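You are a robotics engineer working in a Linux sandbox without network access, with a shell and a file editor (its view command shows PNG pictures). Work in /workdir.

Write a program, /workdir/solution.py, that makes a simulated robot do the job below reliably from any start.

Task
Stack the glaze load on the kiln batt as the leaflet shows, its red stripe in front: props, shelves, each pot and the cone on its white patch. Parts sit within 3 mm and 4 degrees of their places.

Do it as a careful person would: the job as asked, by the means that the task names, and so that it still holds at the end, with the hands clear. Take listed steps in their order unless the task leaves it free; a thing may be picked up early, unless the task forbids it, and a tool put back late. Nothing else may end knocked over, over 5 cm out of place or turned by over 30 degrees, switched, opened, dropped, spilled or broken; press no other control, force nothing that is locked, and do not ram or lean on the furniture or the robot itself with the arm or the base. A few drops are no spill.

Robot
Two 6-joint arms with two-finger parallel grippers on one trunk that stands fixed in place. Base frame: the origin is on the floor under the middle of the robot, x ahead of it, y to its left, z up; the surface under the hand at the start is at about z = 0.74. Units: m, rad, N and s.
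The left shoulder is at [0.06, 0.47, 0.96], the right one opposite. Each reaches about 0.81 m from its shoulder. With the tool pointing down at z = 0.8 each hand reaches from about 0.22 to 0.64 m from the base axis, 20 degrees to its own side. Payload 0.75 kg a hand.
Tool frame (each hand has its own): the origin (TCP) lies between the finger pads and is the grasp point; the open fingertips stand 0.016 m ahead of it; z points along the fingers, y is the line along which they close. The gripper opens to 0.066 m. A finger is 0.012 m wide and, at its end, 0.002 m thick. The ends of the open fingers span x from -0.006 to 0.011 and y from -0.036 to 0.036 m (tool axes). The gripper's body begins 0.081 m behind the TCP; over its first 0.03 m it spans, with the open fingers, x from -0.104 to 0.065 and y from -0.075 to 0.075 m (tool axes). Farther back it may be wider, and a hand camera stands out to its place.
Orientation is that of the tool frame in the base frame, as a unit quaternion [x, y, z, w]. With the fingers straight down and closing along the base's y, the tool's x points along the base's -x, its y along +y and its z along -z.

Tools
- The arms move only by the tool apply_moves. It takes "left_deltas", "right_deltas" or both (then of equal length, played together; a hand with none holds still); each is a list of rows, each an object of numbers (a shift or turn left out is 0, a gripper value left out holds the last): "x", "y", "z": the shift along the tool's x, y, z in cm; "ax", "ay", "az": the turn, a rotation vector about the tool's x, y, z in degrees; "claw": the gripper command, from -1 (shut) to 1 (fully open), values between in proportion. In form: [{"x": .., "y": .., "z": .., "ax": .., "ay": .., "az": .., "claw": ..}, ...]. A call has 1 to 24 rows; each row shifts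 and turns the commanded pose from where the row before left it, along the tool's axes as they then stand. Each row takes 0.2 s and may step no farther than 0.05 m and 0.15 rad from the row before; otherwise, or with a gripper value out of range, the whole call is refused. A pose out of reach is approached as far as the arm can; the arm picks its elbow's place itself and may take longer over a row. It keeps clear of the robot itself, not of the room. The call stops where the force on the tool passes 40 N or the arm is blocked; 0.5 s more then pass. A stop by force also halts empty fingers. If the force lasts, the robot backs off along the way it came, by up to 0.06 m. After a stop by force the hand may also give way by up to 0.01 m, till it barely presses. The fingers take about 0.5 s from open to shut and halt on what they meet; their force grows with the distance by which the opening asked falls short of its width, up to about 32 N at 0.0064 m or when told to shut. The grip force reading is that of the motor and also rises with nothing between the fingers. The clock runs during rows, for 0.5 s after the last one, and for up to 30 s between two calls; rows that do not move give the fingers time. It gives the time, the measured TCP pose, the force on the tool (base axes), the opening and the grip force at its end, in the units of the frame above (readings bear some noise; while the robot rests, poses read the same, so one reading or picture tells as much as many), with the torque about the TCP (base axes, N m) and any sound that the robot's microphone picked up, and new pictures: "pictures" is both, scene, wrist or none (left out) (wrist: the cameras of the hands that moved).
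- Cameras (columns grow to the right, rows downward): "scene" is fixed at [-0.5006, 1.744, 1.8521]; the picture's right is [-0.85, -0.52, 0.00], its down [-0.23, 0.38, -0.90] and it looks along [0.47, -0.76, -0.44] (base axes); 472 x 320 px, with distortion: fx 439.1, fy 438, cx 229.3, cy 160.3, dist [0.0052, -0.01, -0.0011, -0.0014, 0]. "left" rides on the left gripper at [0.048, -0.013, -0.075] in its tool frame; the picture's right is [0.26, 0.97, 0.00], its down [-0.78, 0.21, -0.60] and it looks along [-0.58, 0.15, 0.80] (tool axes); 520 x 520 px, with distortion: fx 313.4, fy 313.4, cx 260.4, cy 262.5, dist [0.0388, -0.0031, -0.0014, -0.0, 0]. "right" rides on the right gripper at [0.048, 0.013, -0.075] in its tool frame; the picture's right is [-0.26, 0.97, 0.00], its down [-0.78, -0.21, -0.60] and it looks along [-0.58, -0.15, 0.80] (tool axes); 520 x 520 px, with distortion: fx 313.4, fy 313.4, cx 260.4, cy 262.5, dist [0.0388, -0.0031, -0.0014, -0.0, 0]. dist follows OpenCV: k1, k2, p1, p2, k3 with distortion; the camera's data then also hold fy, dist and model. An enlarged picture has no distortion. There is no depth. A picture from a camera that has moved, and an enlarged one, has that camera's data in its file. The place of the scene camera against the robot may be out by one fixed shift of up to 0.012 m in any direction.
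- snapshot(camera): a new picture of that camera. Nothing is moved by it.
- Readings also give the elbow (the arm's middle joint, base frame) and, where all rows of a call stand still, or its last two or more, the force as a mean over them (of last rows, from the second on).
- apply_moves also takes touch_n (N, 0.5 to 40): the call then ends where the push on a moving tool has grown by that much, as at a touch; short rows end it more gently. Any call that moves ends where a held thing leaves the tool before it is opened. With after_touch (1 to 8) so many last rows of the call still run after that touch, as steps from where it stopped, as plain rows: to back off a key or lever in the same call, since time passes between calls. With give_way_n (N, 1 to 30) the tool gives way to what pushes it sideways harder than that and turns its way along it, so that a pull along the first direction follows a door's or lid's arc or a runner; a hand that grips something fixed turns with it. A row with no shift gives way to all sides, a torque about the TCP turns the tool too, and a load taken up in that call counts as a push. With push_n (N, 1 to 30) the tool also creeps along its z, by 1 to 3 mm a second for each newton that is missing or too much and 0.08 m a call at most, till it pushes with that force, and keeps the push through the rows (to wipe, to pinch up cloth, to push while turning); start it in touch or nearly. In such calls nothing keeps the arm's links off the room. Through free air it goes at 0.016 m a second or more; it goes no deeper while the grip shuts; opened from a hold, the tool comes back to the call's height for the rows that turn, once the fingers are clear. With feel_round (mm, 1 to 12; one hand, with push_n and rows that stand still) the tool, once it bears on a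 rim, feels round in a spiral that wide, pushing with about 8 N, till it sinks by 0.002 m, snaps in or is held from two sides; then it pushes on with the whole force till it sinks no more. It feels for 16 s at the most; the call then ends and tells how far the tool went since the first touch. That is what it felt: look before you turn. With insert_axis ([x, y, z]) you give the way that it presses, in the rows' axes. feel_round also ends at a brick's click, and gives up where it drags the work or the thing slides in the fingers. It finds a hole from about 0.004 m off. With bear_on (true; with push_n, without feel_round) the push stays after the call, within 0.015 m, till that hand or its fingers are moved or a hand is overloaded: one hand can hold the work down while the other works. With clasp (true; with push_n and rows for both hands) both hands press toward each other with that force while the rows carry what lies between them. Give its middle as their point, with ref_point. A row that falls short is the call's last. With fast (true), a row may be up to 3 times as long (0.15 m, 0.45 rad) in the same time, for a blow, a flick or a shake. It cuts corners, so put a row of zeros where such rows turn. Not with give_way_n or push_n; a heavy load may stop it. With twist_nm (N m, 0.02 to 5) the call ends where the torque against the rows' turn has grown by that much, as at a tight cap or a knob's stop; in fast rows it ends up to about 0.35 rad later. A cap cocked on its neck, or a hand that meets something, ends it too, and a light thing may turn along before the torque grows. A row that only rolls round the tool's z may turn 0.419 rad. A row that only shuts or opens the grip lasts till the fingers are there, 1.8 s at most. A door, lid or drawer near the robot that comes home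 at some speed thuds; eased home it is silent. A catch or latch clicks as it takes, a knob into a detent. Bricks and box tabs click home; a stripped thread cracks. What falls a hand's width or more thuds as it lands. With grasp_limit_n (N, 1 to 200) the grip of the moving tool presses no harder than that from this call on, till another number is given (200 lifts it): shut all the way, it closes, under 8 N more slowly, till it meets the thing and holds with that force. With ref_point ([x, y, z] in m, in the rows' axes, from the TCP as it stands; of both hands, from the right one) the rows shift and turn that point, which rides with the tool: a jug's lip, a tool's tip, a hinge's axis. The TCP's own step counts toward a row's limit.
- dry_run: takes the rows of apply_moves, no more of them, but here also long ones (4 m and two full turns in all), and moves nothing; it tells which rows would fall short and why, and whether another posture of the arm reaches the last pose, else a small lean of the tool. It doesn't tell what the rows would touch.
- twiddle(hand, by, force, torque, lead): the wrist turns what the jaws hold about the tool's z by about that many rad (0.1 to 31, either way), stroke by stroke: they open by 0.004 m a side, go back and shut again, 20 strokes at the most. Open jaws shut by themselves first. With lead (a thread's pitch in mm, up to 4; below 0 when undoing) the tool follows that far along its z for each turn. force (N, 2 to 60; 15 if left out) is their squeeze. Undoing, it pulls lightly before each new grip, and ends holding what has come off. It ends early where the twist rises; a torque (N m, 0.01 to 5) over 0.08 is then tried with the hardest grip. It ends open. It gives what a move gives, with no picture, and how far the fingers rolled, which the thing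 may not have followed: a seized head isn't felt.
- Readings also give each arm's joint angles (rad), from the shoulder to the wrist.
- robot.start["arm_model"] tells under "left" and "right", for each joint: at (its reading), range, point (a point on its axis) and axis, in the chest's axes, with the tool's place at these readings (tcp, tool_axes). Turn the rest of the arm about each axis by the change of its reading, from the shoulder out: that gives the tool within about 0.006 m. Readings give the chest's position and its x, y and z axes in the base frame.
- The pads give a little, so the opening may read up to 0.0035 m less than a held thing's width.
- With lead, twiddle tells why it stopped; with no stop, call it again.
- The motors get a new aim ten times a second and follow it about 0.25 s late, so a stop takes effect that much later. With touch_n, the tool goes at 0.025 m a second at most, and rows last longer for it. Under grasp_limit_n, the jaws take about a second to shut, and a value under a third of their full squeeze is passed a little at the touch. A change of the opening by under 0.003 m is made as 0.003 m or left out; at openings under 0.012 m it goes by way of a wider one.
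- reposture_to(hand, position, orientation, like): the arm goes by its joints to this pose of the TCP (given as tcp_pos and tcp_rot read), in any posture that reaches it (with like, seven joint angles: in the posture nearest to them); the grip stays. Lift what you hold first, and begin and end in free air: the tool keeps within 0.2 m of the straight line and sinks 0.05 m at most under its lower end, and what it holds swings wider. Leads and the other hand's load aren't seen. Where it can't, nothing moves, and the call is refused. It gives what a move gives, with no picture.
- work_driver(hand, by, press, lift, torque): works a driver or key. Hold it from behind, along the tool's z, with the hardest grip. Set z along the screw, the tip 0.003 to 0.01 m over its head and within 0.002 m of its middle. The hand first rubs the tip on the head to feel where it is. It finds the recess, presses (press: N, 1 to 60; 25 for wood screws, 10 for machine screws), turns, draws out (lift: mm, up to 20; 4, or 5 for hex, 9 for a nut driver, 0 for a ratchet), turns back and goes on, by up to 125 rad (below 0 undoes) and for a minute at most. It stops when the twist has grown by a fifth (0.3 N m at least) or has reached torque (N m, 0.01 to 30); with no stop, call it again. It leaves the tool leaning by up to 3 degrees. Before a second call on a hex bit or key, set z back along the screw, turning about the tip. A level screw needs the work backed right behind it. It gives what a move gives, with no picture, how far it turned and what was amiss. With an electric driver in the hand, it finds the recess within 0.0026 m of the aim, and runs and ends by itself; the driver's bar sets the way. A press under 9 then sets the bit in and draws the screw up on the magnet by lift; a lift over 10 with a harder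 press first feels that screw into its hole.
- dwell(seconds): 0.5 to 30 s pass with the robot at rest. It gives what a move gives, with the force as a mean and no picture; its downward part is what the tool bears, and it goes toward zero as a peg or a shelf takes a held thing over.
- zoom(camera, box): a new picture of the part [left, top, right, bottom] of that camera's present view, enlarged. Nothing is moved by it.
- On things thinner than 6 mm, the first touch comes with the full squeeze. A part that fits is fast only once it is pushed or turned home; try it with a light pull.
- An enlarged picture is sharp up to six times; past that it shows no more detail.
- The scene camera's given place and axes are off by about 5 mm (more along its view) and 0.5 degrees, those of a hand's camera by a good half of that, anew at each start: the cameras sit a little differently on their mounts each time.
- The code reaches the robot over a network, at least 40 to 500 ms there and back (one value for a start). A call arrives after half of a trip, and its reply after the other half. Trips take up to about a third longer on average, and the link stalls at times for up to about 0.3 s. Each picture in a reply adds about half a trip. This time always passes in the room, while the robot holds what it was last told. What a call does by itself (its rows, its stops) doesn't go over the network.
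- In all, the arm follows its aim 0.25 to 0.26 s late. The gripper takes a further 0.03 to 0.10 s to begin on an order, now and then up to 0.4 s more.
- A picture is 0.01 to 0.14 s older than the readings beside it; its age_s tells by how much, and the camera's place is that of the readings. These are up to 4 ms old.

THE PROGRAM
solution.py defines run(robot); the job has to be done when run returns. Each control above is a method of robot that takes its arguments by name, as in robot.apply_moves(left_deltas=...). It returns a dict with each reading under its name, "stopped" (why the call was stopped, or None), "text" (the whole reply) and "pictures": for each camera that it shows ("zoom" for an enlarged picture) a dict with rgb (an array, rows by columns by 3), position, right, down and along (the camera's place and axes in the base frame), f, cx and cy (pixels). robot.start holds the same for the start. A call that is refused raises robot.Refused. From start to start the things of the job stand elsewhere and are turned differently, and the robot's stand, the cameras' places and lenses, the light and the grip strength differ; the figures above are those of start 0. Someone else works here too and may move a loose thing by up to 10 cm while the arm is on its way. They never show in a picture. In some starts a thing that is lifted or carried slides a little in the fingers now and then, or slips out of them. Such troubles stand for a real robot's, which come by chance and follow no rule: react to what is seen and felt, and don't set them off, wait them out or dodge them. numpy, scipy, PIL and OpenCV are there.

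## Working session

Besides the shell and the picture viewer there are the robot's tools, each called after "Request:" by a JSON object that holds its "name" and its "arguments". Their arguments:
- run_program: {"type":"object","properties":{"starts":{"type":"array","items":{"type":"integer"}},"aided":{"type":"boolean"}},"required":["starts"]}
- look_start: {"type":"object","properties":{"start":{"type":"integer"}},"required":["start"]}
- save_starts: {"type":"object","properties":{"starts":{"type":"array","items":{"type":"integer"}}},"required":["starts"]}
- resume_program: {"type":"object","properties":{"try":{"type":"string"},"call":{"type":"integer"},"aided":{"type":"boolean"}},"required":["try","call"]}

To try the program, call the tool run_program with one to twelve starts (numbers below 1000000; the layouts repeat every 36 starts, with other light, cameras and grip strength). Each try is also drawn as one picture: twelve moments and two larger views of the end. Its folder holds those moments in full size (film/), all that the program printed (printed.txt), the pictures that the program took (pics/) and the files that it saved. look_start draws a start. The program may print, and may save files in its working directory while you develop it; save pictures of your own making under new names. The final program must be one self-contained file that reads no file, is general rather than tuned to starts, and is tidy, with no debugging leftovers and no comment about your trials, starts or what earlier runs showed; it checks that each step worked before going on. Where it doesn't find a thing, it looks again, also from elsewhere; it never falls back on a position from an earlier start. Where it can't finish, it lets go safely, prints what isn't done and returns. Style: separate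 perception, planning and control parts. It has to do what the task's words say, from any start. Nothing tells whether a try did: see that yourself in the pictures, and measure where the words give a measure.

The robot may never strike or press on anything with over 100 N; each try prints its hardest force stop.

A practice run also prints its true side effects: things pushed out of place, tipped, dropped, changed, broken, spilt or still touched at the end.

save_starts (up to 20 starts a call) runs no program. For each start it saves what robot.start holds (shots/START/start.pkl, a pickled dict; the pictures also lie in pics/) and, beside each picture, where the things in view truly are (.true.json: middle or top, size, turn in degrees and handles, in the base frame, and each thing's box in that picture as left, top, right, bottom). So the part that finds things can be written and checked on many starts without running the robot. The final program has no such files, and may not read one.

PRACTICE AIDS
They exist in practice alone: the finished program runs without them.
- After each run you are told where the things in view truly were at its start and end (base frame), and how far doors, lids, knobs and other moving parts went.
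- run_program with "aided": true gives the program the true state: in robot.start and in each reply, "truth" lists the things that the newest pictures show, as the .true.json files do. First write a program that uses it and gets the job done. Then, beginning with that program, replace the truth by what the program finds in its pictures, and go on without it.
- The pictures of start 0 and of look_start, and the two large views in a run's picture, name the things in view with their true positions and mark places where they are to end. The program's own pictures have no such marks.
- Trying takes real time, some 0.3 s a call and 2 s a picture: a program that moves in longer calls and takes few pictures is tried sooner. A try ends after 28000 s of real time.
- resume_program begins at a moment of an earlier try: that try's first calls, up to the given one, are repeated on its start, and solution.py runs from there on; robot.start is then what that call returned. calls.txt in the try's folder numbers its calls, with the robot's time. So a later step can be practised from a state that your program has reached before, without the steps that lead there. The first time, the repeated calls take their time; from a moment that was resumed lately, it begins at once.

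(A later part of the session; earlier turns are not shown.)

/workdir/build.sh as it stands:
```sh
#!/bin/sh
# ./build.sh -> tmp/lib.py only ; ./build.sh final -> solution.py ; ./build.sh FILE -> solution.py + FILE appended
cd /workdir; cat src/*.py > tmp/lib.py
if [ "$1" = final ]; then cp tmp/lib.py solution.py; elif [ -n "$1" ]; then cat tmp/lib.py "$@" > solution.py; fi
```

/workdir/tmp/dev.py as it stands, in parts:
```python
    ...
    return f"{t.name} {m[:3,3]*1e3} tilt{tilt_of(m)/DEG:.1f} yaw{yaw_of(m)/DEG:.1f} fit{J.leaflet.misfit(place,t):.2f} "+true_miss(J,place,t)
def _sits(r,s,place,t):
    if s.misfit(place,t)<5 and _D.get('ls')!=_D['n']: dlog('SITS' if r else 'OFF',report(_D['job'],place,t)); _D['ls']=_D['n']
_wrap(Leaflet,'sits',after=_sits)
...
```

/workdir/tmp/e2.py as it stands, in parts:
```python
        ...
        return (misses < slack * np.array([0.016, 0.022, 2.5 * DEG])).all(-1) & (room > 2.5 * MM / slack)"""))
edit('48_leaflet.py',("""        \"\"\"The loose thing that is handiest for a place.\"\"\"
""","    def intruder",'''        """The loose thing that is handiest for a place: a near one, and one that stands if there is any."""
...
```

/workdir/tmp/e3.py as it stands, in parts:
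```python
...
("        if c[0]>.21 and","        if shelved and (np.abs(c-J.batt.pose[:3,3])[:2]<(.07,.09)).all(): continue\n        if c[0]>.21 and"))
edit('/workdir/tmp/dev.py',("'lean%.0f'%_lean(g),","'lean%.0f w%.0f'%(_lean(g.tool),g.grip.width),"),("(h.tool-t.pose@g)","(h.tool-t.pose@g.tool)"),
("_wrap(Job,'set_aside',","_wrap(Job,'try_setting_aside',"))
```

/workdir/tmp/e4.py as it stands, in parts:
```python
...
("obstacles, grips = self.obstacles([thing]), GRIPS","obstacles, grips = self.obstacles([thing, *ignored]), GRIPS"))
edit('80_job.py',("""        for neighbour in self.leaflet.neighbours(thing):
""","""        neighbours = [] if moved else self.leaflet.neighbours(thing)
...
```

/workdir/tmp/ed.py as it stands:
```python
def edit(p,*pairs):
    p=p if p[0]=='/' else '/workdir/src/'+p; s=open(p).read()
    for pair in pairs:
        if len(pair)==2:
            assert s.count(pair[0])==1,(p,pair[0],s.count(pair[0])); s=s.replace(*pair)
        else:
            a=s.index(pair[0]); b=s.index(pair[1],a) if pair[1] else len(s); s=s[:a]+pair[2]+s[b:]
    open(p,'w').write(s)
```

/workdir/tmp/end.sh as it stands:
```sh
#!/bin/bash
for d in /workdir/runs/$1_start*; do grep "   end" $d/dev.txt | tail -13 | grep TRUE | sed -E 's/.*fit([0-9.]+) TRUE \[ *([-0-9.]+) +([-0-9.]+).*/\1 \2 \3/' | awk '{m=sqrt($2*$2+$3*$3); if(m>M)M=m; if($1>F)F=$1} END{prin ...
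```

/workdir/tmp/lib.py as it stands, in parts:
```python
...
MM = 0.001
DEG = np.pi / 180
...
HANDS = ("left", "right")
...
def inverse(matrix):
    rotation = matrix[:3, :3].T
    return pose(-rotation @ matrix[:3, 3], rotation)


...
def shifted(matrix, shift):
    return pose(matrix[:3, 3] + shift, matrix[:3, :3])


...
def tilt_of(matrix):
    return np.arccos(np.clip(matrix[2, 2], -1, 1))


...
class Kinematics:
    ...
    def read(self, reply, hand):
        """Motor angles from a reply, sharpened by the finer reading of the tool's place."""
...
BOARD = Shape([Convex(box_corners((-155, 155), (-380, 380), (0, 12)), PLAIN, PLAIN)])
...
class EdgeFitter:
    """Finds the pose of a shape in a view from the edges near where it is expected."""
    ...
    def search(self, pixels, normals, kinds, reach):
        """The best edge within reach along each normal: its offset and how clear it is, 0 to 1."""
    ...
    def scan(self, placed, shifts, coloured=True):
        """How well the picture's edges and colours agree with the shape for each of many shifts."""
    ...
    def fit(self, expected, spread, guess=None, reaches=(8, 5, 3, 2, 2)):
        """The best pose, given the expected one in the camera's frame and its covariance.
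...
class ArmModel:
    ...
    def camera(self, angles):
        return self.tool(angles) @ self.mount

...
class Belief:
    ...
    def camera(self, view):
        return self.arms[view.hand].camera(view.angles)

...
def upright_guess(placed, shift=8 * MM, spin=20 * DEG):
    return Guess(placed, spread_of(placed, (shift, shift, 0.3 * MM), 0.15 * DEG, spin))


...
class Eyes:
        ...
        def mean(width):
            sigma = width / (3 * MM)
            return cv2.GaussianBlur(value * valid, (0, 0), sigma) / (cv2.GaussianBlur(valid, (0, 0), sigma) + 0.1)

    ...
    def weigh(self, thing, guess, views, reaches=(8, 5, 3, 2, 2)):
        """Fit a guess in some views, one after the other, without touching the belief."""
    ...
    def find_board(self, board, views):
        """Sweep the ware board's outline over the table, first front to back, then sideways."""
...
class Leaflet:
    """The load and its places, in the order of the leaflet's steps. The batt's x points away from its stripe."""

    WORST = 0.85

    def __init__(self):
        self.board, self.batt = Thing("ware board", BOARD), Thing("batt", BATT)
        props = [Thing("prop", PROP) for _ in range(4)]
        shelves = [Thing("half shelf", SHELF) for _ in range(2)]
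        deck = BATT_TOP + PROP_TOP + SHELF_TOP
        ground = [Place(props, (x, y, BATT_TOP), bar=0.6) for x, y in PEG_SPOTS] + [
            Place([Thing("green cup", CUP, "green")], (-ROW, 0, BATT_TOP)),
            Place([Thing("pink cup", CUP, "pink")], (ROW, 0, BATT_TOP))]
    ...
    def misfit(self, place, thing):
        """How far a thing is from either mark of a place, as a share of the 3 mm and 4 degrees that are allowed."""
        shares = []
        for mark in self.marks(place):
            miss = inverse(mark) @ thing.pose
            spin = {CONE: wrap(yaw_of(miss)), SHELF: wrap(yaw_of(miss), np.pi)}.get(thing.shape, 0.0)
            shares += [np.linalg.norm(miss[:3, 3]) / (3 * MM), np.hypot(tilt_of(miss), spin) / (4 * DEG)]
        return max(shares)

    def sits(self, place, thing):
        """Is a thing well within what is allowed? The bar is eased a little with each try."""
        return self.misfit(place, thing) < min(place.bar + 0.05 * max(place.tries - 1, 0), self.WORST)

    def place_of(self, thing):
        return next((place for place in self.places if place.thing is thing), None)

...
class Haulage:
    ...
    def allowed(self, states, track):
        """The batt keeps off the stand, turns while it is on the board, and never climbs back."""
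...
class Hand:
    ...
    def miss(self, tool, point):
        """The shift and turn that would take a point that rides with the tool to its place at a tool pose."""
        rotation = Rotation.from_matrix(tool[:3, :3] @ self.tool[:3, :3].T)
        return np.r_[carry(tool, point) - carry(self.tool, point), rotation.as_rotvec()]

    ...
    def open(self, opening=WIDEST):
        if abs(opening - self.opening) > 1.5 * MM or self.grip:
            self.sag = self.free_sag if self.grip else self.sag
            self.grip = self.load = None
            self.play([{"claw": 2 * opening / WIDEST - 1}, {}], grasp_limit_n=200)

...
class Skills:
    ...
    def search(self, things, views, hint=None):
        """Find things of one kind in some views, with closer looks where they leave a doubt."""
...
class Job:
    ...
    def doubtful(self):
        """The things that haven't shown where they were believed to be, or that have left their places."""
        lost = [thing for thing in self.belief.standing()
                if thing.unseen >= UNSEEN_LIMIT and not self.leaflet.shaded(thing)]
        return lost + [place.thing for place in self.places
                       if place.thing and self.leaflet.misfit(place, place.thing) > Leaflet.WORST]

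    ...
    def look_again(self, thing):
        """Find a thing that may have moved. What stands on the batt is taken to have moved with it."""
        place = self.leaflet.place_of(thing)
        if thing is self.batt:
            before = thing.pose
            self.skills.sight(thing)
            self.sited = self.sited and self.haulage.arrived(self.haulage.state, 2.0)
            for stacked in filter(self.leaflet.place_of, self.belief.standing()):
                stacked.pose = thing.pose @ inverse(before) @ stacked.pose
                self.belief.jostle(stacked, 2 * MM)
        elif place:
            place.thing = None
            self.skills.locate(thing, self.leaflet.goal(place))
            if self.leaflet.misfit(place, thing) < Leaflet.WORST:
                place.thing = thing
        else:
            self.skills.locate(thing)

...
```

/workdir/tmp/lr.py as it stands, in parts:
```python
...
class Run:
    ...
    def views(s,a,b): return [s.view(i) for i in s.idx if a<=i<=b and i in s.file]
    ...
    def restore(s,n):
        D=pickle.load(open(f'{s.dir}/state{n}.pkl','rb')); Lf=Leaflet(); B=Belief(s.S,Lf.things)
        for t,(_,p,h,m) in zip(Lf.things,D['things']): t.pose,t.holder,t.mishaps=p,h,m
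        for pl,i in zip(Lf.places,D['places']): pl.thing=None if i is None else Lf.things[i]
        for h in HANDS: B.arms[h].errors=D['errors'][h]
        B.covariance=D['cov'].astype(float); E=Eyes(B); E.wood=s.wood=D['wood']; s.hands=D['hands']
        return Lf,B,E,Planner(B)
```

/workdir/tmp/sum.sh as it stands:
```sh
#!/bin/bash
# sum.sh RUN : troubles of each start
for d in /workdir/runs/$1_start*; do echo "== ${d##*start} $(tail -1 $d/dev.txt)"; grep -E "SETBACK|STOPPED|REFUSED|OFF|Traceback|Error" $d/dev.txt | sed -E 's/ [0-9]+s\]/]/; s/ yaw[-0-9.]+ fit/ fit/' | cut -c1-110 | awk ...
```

Request:
{"name": "run_program", "arguments": {"starts": [181,183,185,190,192,193,195,196], "aided": true}}

```text
start 181: the program ran to its end; ended at 1414 s after 667 calls; force stops 0; side effects: none; picture: runs/018_start181/film.png
truly, at the start (base frame, m): kiln batt with a red stripe middle [0.555, 0.15, 0.763], turned -90.0 degrees; kiln prop middle [0.5, 0.561, 0.772], turned 158.0 degrees; kiln prop middle [0.505, 0.42, 0.784], turned -90.0 degrees; kiln prop middle [0.494, 0.371, 0.784], turned -68.0 degrees; kiln prop middle [0.505, 0.3, 0.784], turned -90.0 degrees; half shelf middle [0.675, 0.39, 0.757], turned -90.0 degrees; half shelf middle [0.585, 0.39, 0.757], turned -90.0 degrees; pink tea cup middle [0.429, -0.058, 0.762], turned -111.0 degrees; green tea cup middle [0.517, -0.04, 0.774], turned -124.0 degrees; blue bud vase middle [0.435, -0.15, 0.775], turned -87.0 degrees; yellow bud vase middle [0.508, -0.168, 0.787], turned -54.0 degrees; purple ink pot middle [0.593, -0.031, 0.769], turned 169.0 degrees; ink pot lid middle [0.595, -0.095, 0.765], turned -90.0 degrees; ware board middle [0.625, 0.15, 0.746], turned -90.0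 degrees
truly, at the end (base frame, m): kiln batt with a red stripe middle [0.312, 0.007, 0.751], turned -90.0 degrees; kiln prop middle [0.278, -0.067, 0.786], turned 82.0 degrees; kiln prop middle [0.277, 0.081, 0.786], turned -137.0 degrees; kiln prop middle [0.347, -0.067, 0.786], turned -60.0 degrees; kiln prop middle [0.346, 0.081, 0.786], turned -111.0 degrees; half shelf middle [0.278, 0.007, 0.815], turned -90.0 degrees; half shelf middle [0.347, 0.007, 0.815], turned -90.0 degrees; pink tea cup middle [0.345, 0.007, 0.776], turned -150.0 degrees; green tea cup middle [0.277, 0.008, 0.776], turned -51.0 degrees; blue bud vase middle [0.347, 0.038, 0.855], turned -60.0 degrees; yellow bud vase middle [0.347, -0.023, 0.855], turned -26.0 degrees; purple ink pot middle [0.278, 0.038, 0.837], turned -23.0 degrees; ink pot lid middle [0.278, 0.038, 0.86], turned -29.0 degrees; witness cone middle [0.278, -0.024, 0.849], turned -90.0 degrees
The load is stacked.

start 183: the program ran to its end; ended at 1355 s after 617 calls; force stops 0; side effects: none; picture: runs/018_start183/film.png
truly, at the start (base frame, m): kiln batt with a red stripe middle [0.555, 0.05, 0.763], turned -90.0 degrees; kiln prop middle [0.496, 0.419, 0.784], turned 46.0 degrees; kiln prop middle [0.505, 0.32, 0.784], turned -90.0 degrees; kiln prop middle [0.505, 0.26, 0.784], turned -90.0 degrees; kiln prop middle [0.505, 0.2, 0.784], turned -90.0 degrees; half shelf middle [0.675, 0.29, 0.757], turned -90.0 degrees; half shelf middle [0.585, 0.29, 0.757], turned -90.0 degrees; pink tea cup middle [0.414, -0.04, 0.762], turned 4.0 degrees; green tea cup middle [0.492, -0.131, 0.774], turned -128.0 degrees; blue bud vase middle [0.496, -0.223, 0.787], turned 15.0 degrees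; yellow bud vase middle [0.602, -0.359, 0.775], turned -116.0 degrees; purple ink pot middle [0.599, -0.128, 0.769], turned -62.0 degrees; ink pot lid middle [0.595, -0.195, 0.765], turned -90.0 degrees; witness cone middle [0.521, -0.287, 0.781], turned -40.0 degrees; ware board middle [0.625, 0.05, 0.746], turned -90.0 degrees
truly, at the end (base frame, m): kiln batt with a red stripe middle [0.299, 0.013, 0.751], turned -90.0 degrees; kiln prop middle [0.265, -0.061, 0.786], turned 61.0 degrees; kiln prop middle [0.264, 0.086, 0.786], turned -137.0 degrees; kiln prop middle [0.333, -0.061, 0.786], turned -133.0 degrees; kiln prop middle [0.332, 0.087, 0.786], turned -110.0 degrees; half shelf middle [0.264, 0.012, 0.815], turned -89.0 degrees; half shelf middle [0.333, 0.012, 0.815], turned -89.0 degrees; pink tea cup middle [0.332, 0.013, 0.776], turned -1.0 degrees; green tea cup middle [0.264, 0.012, 0.776], turned -136.0 degrees; blue bud vase middle [0.332, 0.043, 0.855], turned 37.0 degrees; yellow bud vase middle [0.333, -0.019, 0.855], turned -55.0 degrees; purple ink pot middle [0.265, 0.043, 0.837], turned 53.0 degrees; ink pot lid middle [0.265, 0.043, 0.86], turned 4.0 degrees; witness cone middle [0.265, -0.019, 0.849], turned -89.0 degrees
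The load is stacked.

start 185: the program ran to its end; ended at 1650 s after 689 calls; force stops 0; side effects: none; picture: runs/018_start185/film.png
truly, at the start (base frame, m): kiln batt with a red stripe middle [0.56, 0.052, 0.763], turned -91.0 degrees; kiln prop middle [0.519, 0.372, 0.784], turned 26.0 degrees; kiln prop middle [0.517, 0.324, 0.784], turned -91.0 degrees; kiln prop middle [0.516, 0.264, 0.784], turned -91.0 degrees; kiln prop middle [0.514, 0.204, 0.784], turned -91.0 degrees; half shelf middle [0.686, 0.289, 0.757], turned -91.0 degrees; half shelf middle [0.596, 0.292, 0.757], turned -91.0 degrees; pink tea cup middle [0.439, -0.148, 0.762], turned 120.0 degrees; green tea cup middle [0.443, -0.068, 0.762], turned -86.0 degrees; blue bud vase middle [0.434, -0.32, 0.775], turned 33.0 degrees; yellow bud vase middle [0.745, -0.209, 0.787], turned 113.0 degrees; purple ink pot middle [0.598, -0.109, 0.769], turned -91.0 degrees; ink pot lid middle [0.594, -0.193, 0.765], turned -91.0 degrees; witness cone middle [0.493, -0.266, 0.781], turned -88.0 degrees; ware board middle [0.63, 0.051, 0.746], turned -91.0 degrees
truly, at the end (base frame, m): kiln batt with a red stripe middle [0.3, -0.006, 0.751], turned -90.0 degrees; kiln prop middle [0.267, -0.081, 0.786], turned -79.0 degrees; kiln prop middle [0.266, 0.067, 0.786], turned -95.0 degrees; kiln prop middle [0.335, -0.081, 0.786], turned -128.0 degrees; kiln prop middle [0.335, 0.067, 0.786], turned -113.0 degrees; half shelf middle [0.267, -0.007, 0.815], turned -90.0 degrees; half shelf middle [0.335, -0.007, 0.815], turned -90.0 degrees; pink tea cup middle [0.334, -0.007, 0.776], turned 112.0 degrees; green tea cup middle [0.266, -0.006, 0.776], turned -146.0 degrees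; blue bud vase middle [0.335, 0.025, 0.855], turned 58.0 degrees; yellow bud vase middle [0.335, -0.037, 0.855], turned -118.0 degrees; purple ink pot middle [0.267, 0.024, 0.837], turned -87.0 degrees; ink pot lid middle [0.266, 0.024, 0.86], turned -27.0 degrees; witness cone middle [0.267, -0.038, 0.849], turned -90.0 degrees
The load is stacked.

start 190: the program ran to its end; ended at 1257 s after 604 calls; force stops 0; side effects: none; picture: runs/018_start190/film.png
truly, at the start (base frame, m): kiln batt with a red stripe middle [0.505, -0.05, 0.763], turned -90.0 degrees; kiln prop middle [0.455, 0.28, 0.784], turned -90.0 degrees; kiln prop middle [0.444, 0.215, 0.784], turned -6.0 degrees; kiln prop middle [0.455, 0.16, 0.784], turned -90.0 degrees; kiln prop middle [0.445, 0.081, 0.784], turned -13.0 degrees; half shelf middle [0.625, 0.19, 0.757], turned -90.0 degrees; half shelf middle [0.535, 0.19, 0.757], turned -90.0 degrees; pink tea cup middle [0.445, -0.247, 0.774], turned 25.0 degrees; green tea cup middle [0.375, -0.107, 0.762], turned 28.0 degrees; blue bud vase middle [0.377, -0.366, 0.775], turned -94.0 degrees; yellow bud vase middle [0.392, -0.43, 0.775], turned 89.0 degrees; purple ink pot middle [0.547, -0.21, 0.769], turned -90.0 degrees; ink pot lid middle [0.574, -0.279, 0.765], turned 29.0 degrees; witness cone middle [0.46, -0.375, 0.781], turned -90.0 degrees; ware board middle [0.575, -0.05, 0.746], turned -90.0 degrees
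truly, at the end (base frame, m): kiln batt with a red stripe middle [0.301, 0.012, 0.751], turned -88.0 degrees; kiln prop middle [0.271, -0.064, 0.786], turned -128.0 degrees; kiln prop middle [0.264, 0.084, 0.786], turned -27.0 degrees; kiln prop middle [0.339, -0.061, 0.786], turned -122.0 degrees; kiln prop middle [0.332, 0.087, 0.786], turned -17.0 degrees; half shelf middle [0.268, 0.01, 0.815], turned -88.0 degrees; half shelf middle [0.336, 0.012, 0.815], turned -87.0 degrees; pink tea cup middle [0.335, 0.013, 0.776], turned 40.0 degrees; blue bud vase middle [0.335, 0.044, 0.855], turned -5.0 degrees; yellow bud vase middle [0.337, -0.019, 0.855], turned 164.0 degrees; purple ink pot middle [0.266, 0.041, 0.837], turned -133.0 degrees; ink pot lid middle [0.266, 0.041, 0.86], turned 64.0 degrees; witness cone middle [0.269, -0.021, 0.849], turned -86.0 degrees; carton leaflet middle [0.62, 0.686, 0.873], turned 180.0 degrees
The load is stacked.

start 192: the program ran to its end; ended at 1190 s after 531 calls; force stops 0; side effects: none; picture: runs/018_start192/film.png
truly, at the start (base frame, m): kiln batt with a red stripe middle [0.505, -0.05, 0.763], turned -90.0 degrees; kiln prop middle [0.455, 0.28, 0.784], turned -90.0 degrees; kiln prop middle [0.455, 0.22, 0.784], turned -90.0 degrees; kiln prop middle [0.474, 0.154, 0.784], turned 7.0 degrees; kiln prop middle [0.455, 0.1, 0.784], turned -90.0 degrees; half shelf middle [0.625, 0.19, 0.757], turned -90.0 degrees; half shelf middle [0.535, 0.19, 0.757], turned -90.0 degrees; pink tea cup middle [0.365, -0.16, 0.762], turned 23.0 degrees; green tea cup middle [0.389, 0.072, 0.762], turned -14.0 degrees; blue bud vase middle [0.684, -0.382, 0.787], turned 131.0 degrees; purple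 ink pot middle [0.542, -0.184, 0.769], turned 169.0 degrees; ink pot lid middle [0.55, -0.277, 0.765], turned 117.0 degrees; witness cone middle [0.453, -0.352, 0.781], turned 160.0 degrees; ware board middle [0.575, -0.05, 0.746], turned -90.0 degrees
truly, at the end (base frame, m): kiln batt with a red stripe middle [0.302, 0.01, 0.751], turned -90.0 degrees; kiln prop middle [0.268, -0.064, 0.786], turned -44.0 degrees; kiln prop middle [0.268, 0.084, 0.786], turned -107.0 degrees; kiln prop middle [0.337, -0.065, 0.786], turned -19.0 degrees; kiln prop middle [0.336, 0.083, 0.786], turned -113.0 degrees; half shelf middle [0.268, 0.011, 0.815], turned -90.0 degrees; half shelf middle [0.337, 0.009, 0.815], turned -90.0 degrees; pink tea cup middle [0.336, 0.01, 0.776], turned -20.0 degrees; green tea cup middle [0.268, 0.009, 0.776], turned -4.0 degrees; blue bud vase middle [0.337, 0.039, 0.855], turned 179.0 degrees; yellow bud vase middle [0.337, -0.022, 0.855], turned -9.0 degrees; purple ink pot middle [0.269, 0.041, 0.837], turned 145.0 degrees; ink pot lid middle [0.269, 0.041, 0.86], turned 86.0 degrees; witness cone middle [0.268, -0.021, 0.849], turned -88.0 degrees; carton leaflet middle [0.62, 0.686, 0.873], turned 180.0 degrees
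The load is stacked.

start 193: the program ran to its end; ended at 1367 s after 613 calls; force stops 0; side effects: none; picture: runs/018_start193/film.png
truly, at the start (base frame, m): kiln batt with a red stripe middle [0.555, 0.1, 0.763], turned -90.0 degrees; kiln prop middle [0.521, 0.473, 0.784], turned 162.0 degrees; kiln prop middle [0.505, 0.37, 0.784], turned -90.0 degrees; kiln prop middle [0.501, 0.321, 0.784], turned -167.0 degrees; kiln prop middle [0.515, 0.233, 0.784], turned 127.0 degrees; half shelf middle [0.689, 0.345, 0.757], turned -99.0 degrees; half shelf middle [0.585, 0.34, 0.757], turned -90.0 degrees; pink tea cup middle [0.413, 0.14, 0.762], turned 111.0 degrees; green tea cup middle [0.413, -0.053, 0.762], turned 78.0 degrees; blue bud vase middle [0.615, -0.243, 0.787], turned 175.0 degrees; yellow bud vase middle [0.518, -0.364, 0.761], turned -17.0 degrees; purple ink pot middle [0.597, -0.06, 0.769], turned -90.0 degrees; ink pot lid middle [0.595, -0.145, 0.765], turned -90.0 degrees; witness cone middle [0.51, -0.225, 0.781], turned -90.0 degrees; ware board middle [0.625, 0.1, 0.746], turned -90.0 degrees
truly, at the end (base frame, m): kiln batt with a red stripe middle [0.299, 0.009, 0.751], turned -90.0 degrees; kiln prop middle [0.266, -0.065, 0.786], turned 99.0 degrees; kiln prop middle [0.265, 0.083, 0.786], turned -135.0 degrees; kiln prop middle [0.334, -0.065, 0.786], turned -152.0 degrees; kiln prop middle [0.333, 0.083, 0.786], turned 91.0 degrees; half shelf middle [0.266, 0.009, 0.815], turned -90.0 degrees; half shelf middle [0.333, 0.009, 0.815], turned -89.0 degrees; pink tea cup middle [0.333, 0.01, 0.776], turned 151.0 degrees; blue bud vase middle [0.333, 0.04, 0.855], turned -127.0 degrees; yellow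 bud vase middle [0.334, -0.022, 0.855], turned 113.0 degrees; purple ink pot middle [0.265, 0.04, 0.837], turned -61.0 degrees; ink pot lid middle [0.265, 0.04, 0.86], turned -23.0 degrees; witness cone middle [0.265, -0.022, 0.849], turned -89.0 degrees
The load is stacked.

start 195: the program ran to its end; ended at 1727 s after 638 calls; force stops 0; side effects: none; picture: runs/018_start195/film.png
truly, at the start (base frame, m): kiln batt with a red stripe middle [0.562, 0.01, 0.763], turned -91.0 degrees; kiln prop middle [0.533, 0.361, 0.784], turned -7.0 degrees; kiln prop middle [0.523, 0.302, 0.784], turned 84.0 degrees; kiln prop middle [0.525, 0.237, 0.784], turned -1.0 degrees; kiln prop middle [0.514, 0.161, 0.784], turned -91.0 degrees; half shelf middle [0.686, 0.248, 0.757], turned -91.0 degrees; half shelf middle [0.596, 0.25, 0.757], turned -91.0 degrees; pink tea cup middle [0.418, 0.0, 0.762], turned 178.0 degrees; green tea cup middle [0.44, -0.135, 0.762], turned 154.0 degrees; blue bud vase middle [0.583, -0.357, 0.787], turned 2.0 degrees; yellow bud vase middle [0.462, -0.392, 0.775], turned -100.0 degrees; purple ink pot middle [0.616, -0.15, 0.769], turned -29.0 degrees; ink pot lid middle [0.665, -0.231, 0.765], turned -128.0 degrees; witness cone middle [0.527, -0.303, 0.781], turned 113.0 degrees; red tape gun middle [0.342, 1.031, 0.769], turned -85.0 degrees; carton leaflet middle [0.67, 0.736, 0.873], turned 180.0 degrees
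truly, at the end (base frame, m): kiln batt with a red stripe middle [0.308, 0.003, 0.751], turned -89.0 degrees; kiln prop middle [0.276, -0.072, 0.786], turned -56.0 degrees; kiln prop middle [0.273, 0.076, 0.786], turned 51.0 degrees; kiln prop middle [0.344, -0.071, 0.786], turned -31.0 degrees; kiln prop middle [0.341, 0.077, 0.786], turned -115.0 degrees; half shelf middle [0.275, 0.001, 0.815], turned -89.0 degrees; half shelf middle [0.343, 0.003, 0.815], turned -89.0 degrees; pink tea cup middle [0.341, 0.004, 0.776], turned 178.0 degrees; green tea cup middle [0.274, 0.001, 0.776], turned 114.0 degrees; blue bud vase middle [0.342, 0.034, 0.855], turned 53.0 degrees; yellow bud vase middle [0.343, -0.029, 0.855], turned -29.0 degrees; purple ink pot middle [0.274, 0.033, 0.837], turned 8.0 degrees; ink pot lid middle [0.274, 0.033, 0.86], turned -57.0 degrees; witness cone middle [0.275, -0.03, 0.849], turned -88.0 degrees
The load is stacked.

start 196: the program ran to its end; ended at 1561 s after 633 calls; force stops 0; side effects: none; picture: runs/018_start196/film.png
truly, at the start (base frame, m): kiln batt with a red stripe middle [0.454, 0.063, 0.763], turned -78.0 degrees; kiln prop middle [0.411, 0.396, 0.784], turned -55.0 degrees; kiln prop middle [0.405, 0.32, 0.784], turned -90.0 degrees; kiln prop middle [0.405, 0.26, 0.784], turned -90.0 degrees; kiln prop middle [0.405, 0.2, 0.784], turned -90.0 degrees; half shelf middle [0.575, 0.29, 0.757], turned -90.0 degrees; half shelf middle [0.485, 0.29, 0.757], turned -90.0 degrees; pink tea cup middle [0.317, -0.194, 0.762], turned -134.0 degrees; green tea cup middle [0.318, -0.104, 0.764], turned -83.0 degrees; blue bud vase middle [0.309, -0.272, 0.775], turned 175.0 degrees; yellow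 bud vase middle [0.372, -0.352, 0.775], turned 99.0 degrees; purple ink pot middle [0.497, -0.11, 0.769], turned -90.0 degrees; ink pot lid middle [0.452, -0.183, 0.765], turned 173.0 degrees; witness cone middle [0.392, -0.229, 0.781], turned 153.0 degrees; ware board middle [0.525, 0.05, 0.746], turned -90.0 degrees
truly, at the end (base frame, m): kiln batt with a red stripe middle [0.286, 0.0, 0.751], turned -89.0 degrees; kiln prop middle [0.252, -0.074, 0.786], turned -32.0 degrees; kiln prop middle [0.251, 0.074, 0.786], turned -131.0 degrees; kiln prop middle [0.321, -0.073, 0.786], turned -137.0 degrees; kiln prop middle [0.319, 0.075, 0.786], turned -119.0 degrees; half shelf middle [0.251, 0.001, 0.815], turned -89.0 degrees; half shelf middle [0.32, 0.002, 0.815], turned -89.0 degrees; pink tea cup middle [0.32, 0.001, 0.776], turned -153.0 degrees; blue bud vase middle [0.32, 0.032, 0.855], turned -174.0 degrees; yellow bud vase middle [0.321, -0.03, 0.855], turned 87.0 degrees; purple ink pot middle [0.251, 0.033, 0.837], turned -132.0 degrees; ink pot lid middle [0.251, 0.033, 0.86], turned 147.0 degrees; witness cone middle [0.252, -0.031, 0.849], turned -89.0 degrees; carton leaflet middle [0.57, 0.786, 0.873], turned 180.0 degrees
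The load is stacked.
```

```bash
cd /workdir; tmp/sum.sh 018 14 | grep -v OFF; tmp/end.sh 018; for d in runs/018*; do echo -n "$(grep -c SURVEY $d/dev.txt)/$(grep -c OFF $d/dev.txt) "; done
```

```text
== 181 [667 1414s] cpu 117.414557632
[548] STOPPED stopped in row 7 (left hand): the held thing left the tool; the comman
[549] SETBACK the left arm stopped short: stopped in row 7 (left hand): th
== 183 [617 1355s] cpu 100.345346187
[148] SETBACK the batt isn't where it was
== 185 [689 1650s] cpu 112.232179222
== 190 [604 1258s] cpu 109.65188689
[27] SETBACK the green cup isn't where it was
== 192 [531 1190s] cpu 98.61338152
== 193 [613 1367s] cpu 101.636257409
== 195 [638 1727s] cpu 109.458145413
== 196 [633 1561s] cpu 125.974727225
[443] STOPPED stopped in row 9 (right hand): the held thing left the tool; the comma
[444] SETBACK the right arm stopped short: stopped in row 9 (right hand): 
0.53/1.4 0.40/1.4 0.61/1.4 0.55/1.7 0.55/2.2 0.48/1.0 0.53/1.7 0.81/2.6 
1/5 1/2 1/8 1/5 1/3 1/3 1/4 1/3 
```

View /workdir/runs/018_start195/film.png

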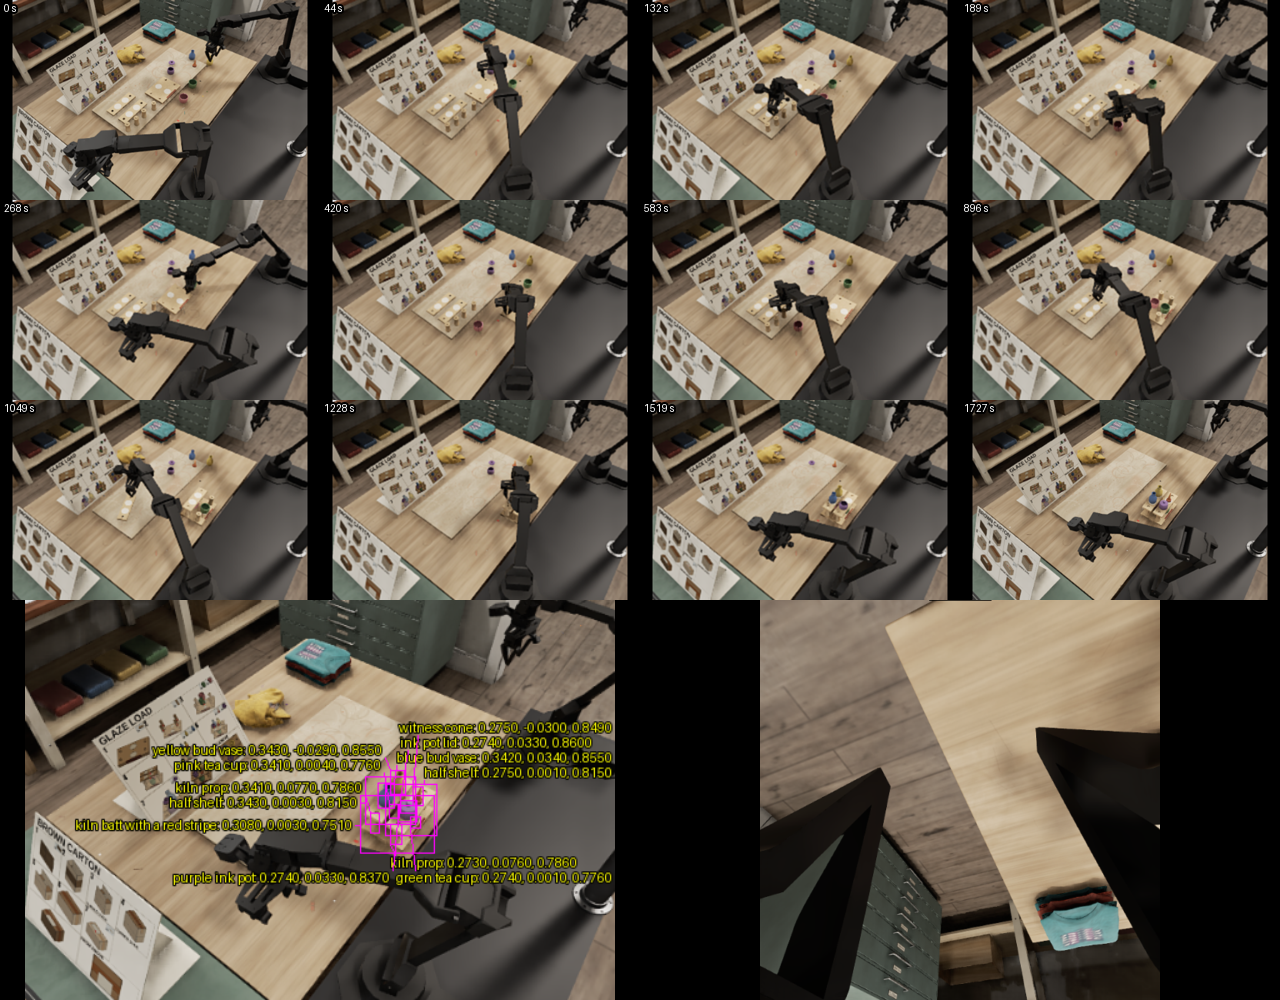

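```bash
cd /workdir; grep -E "   end|SITS|OFF" runs/018_start196/dev.txt | cut -c1-125 | grep -v prop; awk '/^\[(43[5-9]|44[0-9]|45[0-9]) /' runs/018_start196/dev.txt | cut -c1-130
```

```text
[324 792s] SITS green cup [ 0.5  0.3 -1. ] tilt0.0 yaw-28.8 fit0.38 TRUE [0.  0.6 0. ] T0 Y-68
[346 843s] SITS pink cup [-0.1  0.3 -0.1] tilt0.0 yaw15.8 fit0.12 TRUE [0.  0.4 0. ] T0 Y-64
[368 898s] SITS half shelf [ 0.6  1.1 -0. ] tilt0.1 yaw-179.9 fit0.48 TRUE [0.  0.4 0. ] T0 Y0
[402 982s] SITS half shelf [-0.1 -0.5  0.2] tilt0.1 yaw-179.8 fit0.42 TRUE [-1.  -0.4  0. ] T0 Y0
[432 1049s] SITS blue vase [0.1 0.9 0.1] tilt0.1 yaw-44.4 fit0.31 TRUE [ 0.6  0.4 -0. ] T0 Y-85
[495 1211s] OFF yellow vase [0.4 0.7 1.9] tilt0.6 yaw70.2 fit0.68 TRUE [-0.5  1.4 -0. ] T0 Y171
[520 1263s] SITS yellow vase [0.7 0.1 0.4] tilt0.2 yaw76.9 fit0.38 TRUE [ 0.5  0.4 -0. ] T0 Y176
[541 1319s] SITS ink pot [-0.9  0.1  0.1] tilt0.2 yaw-27.2 fit0.32 TRUE [-0.5  0.6 -0. ] T0 Y-43
[564 1383s] OFF cone [-1.   0.1 -0.4] tilt0.2 yaw-2.1 fit0.52 TRUE [-0.6 -0.4 -0. ] T0 Y0
[582 1425s] SITS cone [-1.3  0.9 -0.5] tilt0.2 yaw-1.3 fit0.55 TRUE [-0.5  0.6 -0. ] T0 Y0
[606 1480s] OFF lid [-0.8  2.1 -0.4] tilt0.1 yaw-29.2 fit0.75 TRUE [-0.4  2.6 -1. ] T0 Y-125
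[625 1523s] SITS lid [-0.   2.4 -0.2] tilt0.1 yaw-28.9 fit0.79 TRUE [-0.4  2.6 -1. ] T0 Y-124
[632 1556s]    end green cup [ 0.6  0.3 -0. ] tilt0.1 yaw-38.8 fit0.22 TRUE [0.  0.6 0. ] T0 Y-68 0
[632 1556s]    end pink cup [0.2 0.6 0.1] tilt0.0 yaw15.8 fit0.19 TRUE [0.  0.4 0. ] T0 Y-64 1
[632 1556s]    end half shelf [ 0.3  1.1 -0.1] tilt0.2 yaw-179.9 fit0.41 TRUE [0.  1.4 0. ] T0 Y0 0
[632 1556s]    end half shelf [-1.   1.6 -0.1] tilt0.1 yaw-180.0 fit0.62 TRUE [-1.   1.6  0. ] T0 Y0 0
[632 1556s]    end blue vase [0.4 0.8 0.6] tilt0.4 yaw-45.8 fit0.36 TRUE [ 0.6  0.4 -0. ] T0 Y-85 0
[632 1556s]    end yellow vase [0.4 0.3 0.8] tilt0.3 yaw79.2 fit0.38 TRUE [ 0.5  0.4 -0. ] T0 Y176 0
[632 1556s]    end ink pot [-0.3  2.4  0.1] tilt0.3 yaw-28.9 fit0.81 TRUE [-0.4  2.6 -0. ] T0 Y-43 0
[632 1556s]    end cone [-0.6  0.7 -0.1] tilt0.3 yaw-0.4 fit0.32 TRUE [-0.5  0.6 -0. ] T0 Y0 0
[632 1556s]    end lid [-0.5  2.3 -0.3] tilt0.1 yaw-27.8 fit0.80 TRUE [-0.4  2.6 -1. ] T0 Y-124 0
[440 1074s]   at grasp [-1.   0.  -1.9] share 0.83 open 58.9
[441 1076s]   shut 41.8 18.1
[443 1081s] STOPPED stopped in row 9 (right hand): the held thing left the tool; the comma
[444 1082s] SETBACK the right arm stopped short: stopped in row 9 (right hand): 
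[446 1085s]   open moved [ 0.7  0.9 -0.8]
[446 1085s] AGAIN yellow vase 3
[449 1093s] located 0.63 yellow vase [ 382 -384  763] tilt91 yaw35 err[2.6 0.9 0.9] T90 Y-67
[451 1103s] located 0.77 yellow vase [ 382 -385  764] tilt91 yaw-164 err[2.5 0.3 1.8] T90 Y-67
[451 1103s] ASIDE yellow vase
[451 1103s] reach right lean56 w43 yellow vase [ 382 -385  764] tilt91 yaw-164 err[2.5 0.3 1.8] T90 Y-67
[457 1119s]   at grasp [ 0.4 -0.4  0.5] share 0.78 open 58.6
[458 1121s]   shut 41.8 18.4
```

```bash
cd /workdir; awk '/^\[(58[2-9]|59[0-9]|60[0-9]|61[0-9]|62[0-5]) /' runs/018_start196/dev.txt | cut -c1-130; cat > tmp/t24.py <<'E'
from lr import *
R=Run('018_start196'); last=None
for i in range(540,633):
    c=R.C[i]
    if isinstance(c,dict) and c.get('truth'):
        T={x['name']:x for x in c['truth']}; 
        sh=[x['centre'][:2] for x in c['truth'] if 'shelf' in x['name'] and x['centre'][0]<.28]
        k=(T.get('purple ink pot',{}).get('centre'),sh,T.get('ink pot lid',{}).get('centre'),T.get('kiln batt with a red stripe',{}).get('centre'))
        if k!=last and k[0]: print(i,k)
        last=k
for i in range(592,604):
    c=R.C[i]; print(i,[ (h,np.array(c[h+'_tcp_pos'])*1e3,c[h+'_wrist_force'],c[h+'_gripper_width']) for h in HANDS if abs(c[h+'_tcp_pos'][1])<.3])
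E
cd tmp; python3 t24.py
```

```text
[582 1425s] located 0.67 cone [254 -29 848] tilt0 yaw-1 err[ 1.9  2.2 -0.9] T0 Y1
[582 1425s] SITS cone [-1.3  0.9 -0.5] tilt0.2 yaw-1.3 fit0.55 TRUE [-0.5  0.6 -0. ] T0 Y0
[584 1436s] located 0.78 lid [ 455 -181  765] tilt0 yaw2 err[ 3.   1.6 -0. ] T0 Y-97
[584 1436s] reach right lean-7 w15 lid [ 455 -181  765] tilt0 yaw2 err[ 3.   1.6 -0. ] T0 Y-97
[589 1446s]   at grasp [-0.5  0.4 -0.8] share 0.91 open 30.7
[590 1448s]   shut 14.5 19.1
[591 1450s]   inhand [ 0.6 -0.1  0.1] [ 0.4 -1.4  0.2] share 0.83 w 14.5
[601 1468s]   lined [-0.  -0.4  5.7] calls 8
[602 1470s]   open moved [-0.1 -0.  -0.2]
[606 1480s] located 0.62 lid [253  34 860] tilt0 yaw-29 err[ 2.4  1.5 -0.2] T0 Y-124
[606 1480s] OFF lid [-0.8  2.1 -0.4] tilt0.1 yaw-29.2 fit0.75 TRUE [-0.4  2.6 -1. ] T0 Y-125
[606 1480s] reach left lean0 w15 lid [253  34 860] tilt0 yaw-29 err[ 2.4  1.5 -0.2] T0 Y-124
[612 1498s]   at grasp [ 0.8  0.6 -0.8] share 0.75 open 30.7
[613 1500s]   shut 14.5 17.2
[614 1502s]   inhand [ 0.1 -0.  -0. ] [0.3 0.1 0.1] share 0.51 w 14.5
[615 1504s]   inhand [-0.1  0.1  0.2] [0.4 0.4 0.3] share 0.45 w 14.5
[616 1505s]   inhand [ 0.   0.  -0.4] [-0.  -0.4 -0.1] share 0.54 w 14.5
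[620 1510s]   lined [0.  0.2 6.3] calls 4
[621 1512s]   open moved [-0.6  0.9  0.2]
[625 1523s] located 0.68 lid [254  35 860] tilt0 yaw-28 err[3.1 1.7 0.1] T0 Y-123
[625 1523s] SITS lid [-0.   2.4 -0.2] tilt0.1 yaw-28.9 fit0.79 TRUE [-0.4  2.6 -1. ] T0 Y-124
540 ([0.251, 0.031, 0.837], [[0.251, -0.001]], [0.452, -0.183, 0.765], [0.286, 0.0, 0.751])
569 ([0.251, 0.031, 0.837], [[0.252, -0.001]], [0.452, -0.183, 0.765], [0.286, 0.0, 0.751])
570 ([0.251, 0.032, 0.837], [[0.251, 0.001]], [0.452, -0.183, 0.765], [0.286, 0.0, 0.751])
590 ([0.251, 0.032, 0.837], [[0.251, 0.001]], [0.452, -0.184, 0.765], [0.286, 0.0, 0.751])
591 ([0.251, 0.032, 0.837], [[0.251, 0.001]], [0.453, -0.183, 0.798], [0.286, 0.0, 0.751])
592 ([0.251, 0.032, 0.837], [[0.251, 0.001]], [0.25, 0.03, 0.885], [0.286, 0.0, 0.751])
593 ([0.251, 0.032, 0.837], [[0.251, 0.001]], [0.251, 0.032, 0.873], [0.286, 0.0, 0.751])
594 ([0.251, 0.032, 0.837], [[0.251, 0.001]], [0.251, 0.032, 0.87], [0.286, 0.0, 0.751])
595 ([0.251, 0.032, 0.837], [[0.251, 0.001]], [0.251, 0.033, 0.868], [0.286, 0.0, 0.751])
596 ([0.251, 0.032, 0.837], [[0.251, 0.001]], [0.25, 0.033, 0.868], [0.286, 0.0, 0.751])
597 ([0.251, 0.032, 0.837], [[0.251, 0.001]], [0.25, 0.032, 0.868], [0.286, 0.0, 0.751])
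599 ([0.251, 0.032, 0.837], [[0.251, 0.001]], [0.251, 0.032, 0.868], [0.286, 0.0, 0.751])
600 ([0.251, 0.032, 0.837], [[0.251, 0.001]], [0.251, 0.032, 0.867], [0.286, 0.0, 0.751])
601 ([0.251, 0.032, 0.837], [[0.251, 0.001]], [0.251, 0.032, 0.866], [0.286, 0.0, 0.751])
602 ([0.251, 0.032, 0.837], [[0.251, 0.001]], [0.251, 0.033, 0.86], [0.286, 0.0, 0.751])
613 ([0.251, 0.033, 0.837], [[0.251, 0.001]], [0.251, 0.033, 0.861], [0.286, 0.0, 0.751])
614 ([0.251, 0.033, 0.837], [[0.251, 0.001]], [0.252, 0.032, 0.894], [0.286, 0.0, 0.751])
615 ([0.251, 0.033, 0.837], [[0.251, 0.001]], [0.252, 0.033, 0.884], [0.286, 0.0, 0.751])
616 ([0.251, 0.033, 0.837], [[0.251, 0.001]], [0.251, 0.033, 0.872], [0.286, 0.0, 0.751])
617 ([0.251, 0.033, 0.837], [[0.251, 0.001]], [0.251, 0.033, 0.868], [0.286, 0.0, 0.751])
618 ([0.251, 0.033, 0.837], [[0.251, 0.001]], [0.251, 0.032, 0.867], [0.286, 0.0, 0.751])
619 ([0.251, 0.033, 0.837], [[0.251, 0.001]], [0.251, 0.033, 0.867], [0.286, 0.0, 0.751])
621 ([0.251, 0.033, 0.837], [[0.251, 0.001]], [0.251, 0.033, 0.86], [0.286, 0.0, 0.751])
592 [('right', array([256.7,  31.7, 896.2]), [-1.5, -2.5, 0.1], 0.0145)]
593 [('right', array([257.8,  33.1, 884.4]), [0.7, -0.1, 1.7], 0.0145)]
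594 [('right', array([257.5,  33.4, 881.1]), [-0.2, 0.2, 1.4], 0.0145)]
595 [('right', array([257.4,  34.1, 879.6]), [-1.2, -3.4, 0.9], 0.0145)]
596 [('right', array([257. ,  33.9, 879.5]), [-0.8, -3.3, -0.5], 0.0145)]
597 [('right', array([256.9,  33.8, 879.3]), [-1.1, -2.7, -0.4], 0.0145)]
598 [('right', array([257. ,  33.2, 879.5]), [-1.1, -3.3, -0.4], 0.0145)]
599 [('right', array([258.1,  33.5, 879.5]), [0.6, 0.0, -0.7], 0.0145)]
600 [('right', array([257.7,  33.2, 878. ]), [-1.9, -4.9, -0.2], 0.0145)]
601 [('right', array([257.7,  33.2, 877.9]), [-1.8, -4.6, 1.0], 0.0145)]
602 [('right', array([257.6,  33.2, 877.7]), [1.6, 1.7, 1.6], 0.0304)]
603 [('right', array([258.7,  34. , 895.7]), [0.3, 1.7, -2.3], 0.0304)]
```

```bash
cd /workdir; cat > tmp/t25.py <<'E'
import re,glob,sys,numpy as np,collections
np.set_printoptions(precision=2,suppress=True,linewidth=200)
F=collections.defaultdict(list); D=collections.defaultdict(list); first=collections.defaultdict(list)
num=lambda s:np.array([float(x) for x in s.split()])
for d in [d for r in sys.argv[1:] for d in glob.glob(f'/workdir/runs/{r}_*')]:
    L=open(d+'/dev.txt').read().splitlines()
    for l in [l for l in L if '   end' in l][-13:]:
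        m=re.search(r'end (.*?) \[(.*?)\].*fit(\S+)(?: TRUE \[(.*?)\])?',l); F[m[1]].append(float(m[3]))
        if m[4]: D[m[1]].append(num(m[2])[:2]-num(m[4])[:2])
    for l in L:
        m=re.search(r'(SITS|OFF) (.*?) \[(.*?)\].*fit(\S+)',l)
        if m: first[m[2]].append(float(m[4]))
for k in F: print(f'{k:12}',np.sort(F[k])[-6:],'med %.2f'%np.median(F[k]),'err mean',np.mean(D[k],0),'sd',np.std(D[k],0),'placed med %.2f n%d'%(np.median(first[k]),len(first[k])))
E
python3 tmp/t25.py 016 017 018
```

```text
prop         [0.3  0.32 0.33 0.33 0.33 0.34] med 0.17 err mean [-0.27  0.06] sd [0.67 0.6 ] placed med 0.17 n96
green cup    [0.44 0.46 0.51 0.55 0.56 0.64] med 0.28 err mean [-0.08 -0.14] sd [0.41 0.62] placed med 3.04 n56
pink cup     [0.37 0.38 0.43 0.47 0.52 0.55] med 0.29 err mean [-0.16 -0.1 ] sd [0.31 0.38] placed med 0.25 n24
half shelf   [0.49 0.5  0.5  0.51 0.6  0.62] med 0.36 err mean [-0.2  -0.02] sd [0.35 0.49] placed med 0.40 n46
blue vase    [0.53 0.55 0.55 0.56 0.6  0.62] med 0.44 err mean [-0.47 -0.3 ] sd [0.51 0.5 ] placed med 0.46 n36
yellow vase  [0.51 0.52 0.54 0.55 0.55 0.61] med 0.45 err mean [-0.43 -0.09] sd [0.41 0.57] placed med 0.51 n42
ink pot      [0.41 0.41 0.41 0.44 0.51 0.81] med 0.31 err mean [-0.26  0.23] sd [0.41 0.45] placed med 0.39 n37
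cone         [0.34 0.39 0.42 0.43 0.46 0.5 ] med 0.30 err mean [-0.09  0.05] sd [0.42 0.4 ] placed med 0.35 n31
lid          [0.35 0.37 0.37 0.4  0.47 0.8 ] med 0.30 err mean [-0.03  0.13] sd [0.4  0.46] placed med 0.32 n24
```

```bash
cd /workdir; cat > tmp/e1.py <<'E'
from ed import edit
edit('48_leaflet.py',
('    WORST = 0.85\n','    WORST = 0.8\n'),
('''        """How far a thing is from either mark of a place, as a share of the 3 mm and 4 degrees that are allowed."""
''','''        """How far a thing is from either mark of a place, as a share of the 3 mm and 4 degrees that are allowed.

        A thing that seems to stand a millimetre high or low is taken to rest on its seat.
        """
'''),
('''            shares += [np.linalg.norm(miss[:3, 3]) / (3 * MM), np.hypot(tilt_of(miss), spin) / (4 * DEG)]
''','''            rise = miss[2, 3] * (abs(miss[2, 3]) > 1.3 * MM)
            shares += [np.linalg.norm([*miss[:2, 3], rise]) / (3 * MM), np.hypot(tilt_of(miss), spin) / (4 * DEG)]
'''),
('    def sits(self','    def place_of','''    def sits(self, place, thing, slack=0.0):
        """Is a thing well within what is allowed? The bar is eased a little with each try."""
        return self.misfit(place, thing) < min(place.bar + slack + 0.05 * max(place.tries - 1, 0), self.WORST)

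    def stays(self, place, thing):
        """Is a stacked thing still near enough, now that later work may have nudged it?"""
        return self.sits(place, thing, 0.25)

'''))
edit('80_job.py',
('''        return lost + [place.thing for place in self.places
                       if place.thing and self.leaflet.misfit(place, place.thing) > Leaflet.WORST]''',
'''        return lost + [place.thing for place in self.places
                       if place.thing and not self.leaflet.stays(place, place.thing)]'''),
('if self.leaflet.misfit(place, thing) < Leaflet.WORST:','if self.leaflet.stays(place, thing):'))
edit('/workdir/tmp/dev.py',("def _sits(r,s,place,t):\n    if s.misfit","def _sits(r,s,place,t,*a):\n    if not a and s.misfit"))
E
cd tmp; python3 e1.py; cd ..; ./build.sh; awk 'length>120{print FILENAME":"FNR": "length}' src/*.py; python3 - <<'E'
import re,ast
s=open('/workdir/tmp/lib.py').read(); T=ast.parse(s)
names=set()
for n in ast.walk(T):
    if isinstance(n,(ast.FunctionDef,ast.ClassDef)): names.add(n.name)
    if isinstance(n,ast.Name) and isinstance(n.ctx,ast.Store): names.add(n.id)
    if isinstance(n,ast.Attribute) and isinstance(n.ctx,ast.Store): names.add(n.attr)
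    if isinstance(n,ast.arg): names.add(n.arg)
print([n for n in names if len(re.findall(r'\b'+n+r'\b',s))<2])
for f in ast.walk(T):
    if isinstance(f,ast.FunctionDef):
        used={n.id for n in ast.walk(f) if isinstance(n,ast.Name) and isinstance(n.ctx,ast.Load)}
        st={n.id for n in ast.walk(f) if isinstance(n,ast.Name) and isinstance(n.ctx,ast.Store)}|{a.arg for a in f.args.args}
        if st-used-{'_','self'}: print(f.name,st-used-{'_','self'})
E
cat > tmp/t26.py <<'E'
from lr import *
for run in ('018_start181','018_start183','018_start190','018_start196','017_start152','017_start168','017_start158'):
    R=Run(run); n=sorted(int(f.split('state')[1][:-4]) for f in glob.glob(R.dir+'/state*.pkl'))[0]
    Lf,B,E,P=R.restore(n); V=R.views(0,23)[:18]
    s=E.find_board(Lf.board,V); p=Lf.board.pose
    def sc(p):
        return sum(EdgeFitter(v,BOARD,None,[]).scan(inverse(B.camera(v))@p,np.zeros((1,3)),False)[0] for v in V)
    fit=E.weigh(Lf.board,upright_guess(p,3*MM,DEG),V)
    print(run,len(V),'%.2f'%s,p[:2,3]*1e3,'weigh %.2f'%fit.score,[round(sc(shifted(p,d)),2) for d in ((.02,0,0),(-.03,0,0),(.06,0,0),(0,.05,0))],['%.2f'%E.weigh(Lf.board,upright_guess(shifted(p,d),3*MM,DEG),V).score for d in ((.02,0,0),(-.03,0,0),(0,.05,0))])
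E
cd tmp; python3 t26.py
```

```text
src/40_eyes.py:90: 121
src/40_eyes.py:93: 126
src/40_eyes.py:344: 122
src/50_plan.py:229: 121
src/50_plan.py:294: 122
src/55_haul.py:98: 124
src/55_haul.py:101: 121
src/70_skills.py:156: 124
src/70_skills.py:319: 125
['rays']
018_start181 18 5.47 [627. 148.] weigh 0.88 [np.float64(2.21), np.float64(1.34), np.float64(2.34), np.float64(4.4)] ['0.35', '0.24', '0.71']
018_start183 17 6.26 [625.  48.] weigh 0.89 [np.float64(3.45), np.float64(1.34), np.float64(1.56), np.float64(4.53)] ['0.48', '0.24', '0.70']
018_start190 17 5.83 [581. -52.] weigh 0.90 [np.float64(2.49), np.float64(1.78), np.float64(2.28), np.float64(3.96)] ['0.42', '0.33', '0.67']
018_start196 17 5.46 [527.  52.] weigh 0.90 [np.float64(2.69), np.float64(2.02), np.float64(2.73), np.float64(3.3)] ['0.85', '0.30', '0.64']
017_start152 17 5.65 [575.  52.] weigh 0.88 [np.float64(2.8), np.float64(1.87), np.float64(2.14), np.float64(3.89)] ['0.40', '0.28', '0.66']
017_start168 18 5.04 [519.  10.] weigh 0.82 [np.float64(1.62), np.float64(1.92), np.float64(2.37), np.float64(3.11)] ['0.67', '0.31', '0.58']
017_start158 18 6.41 [525.  50.] weigh 0.91 [np.float64(3.7), np.float64(2.04), np.float64(1.41), np.float64(4.38)] ['0.49', '0.33', '0.70']
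```

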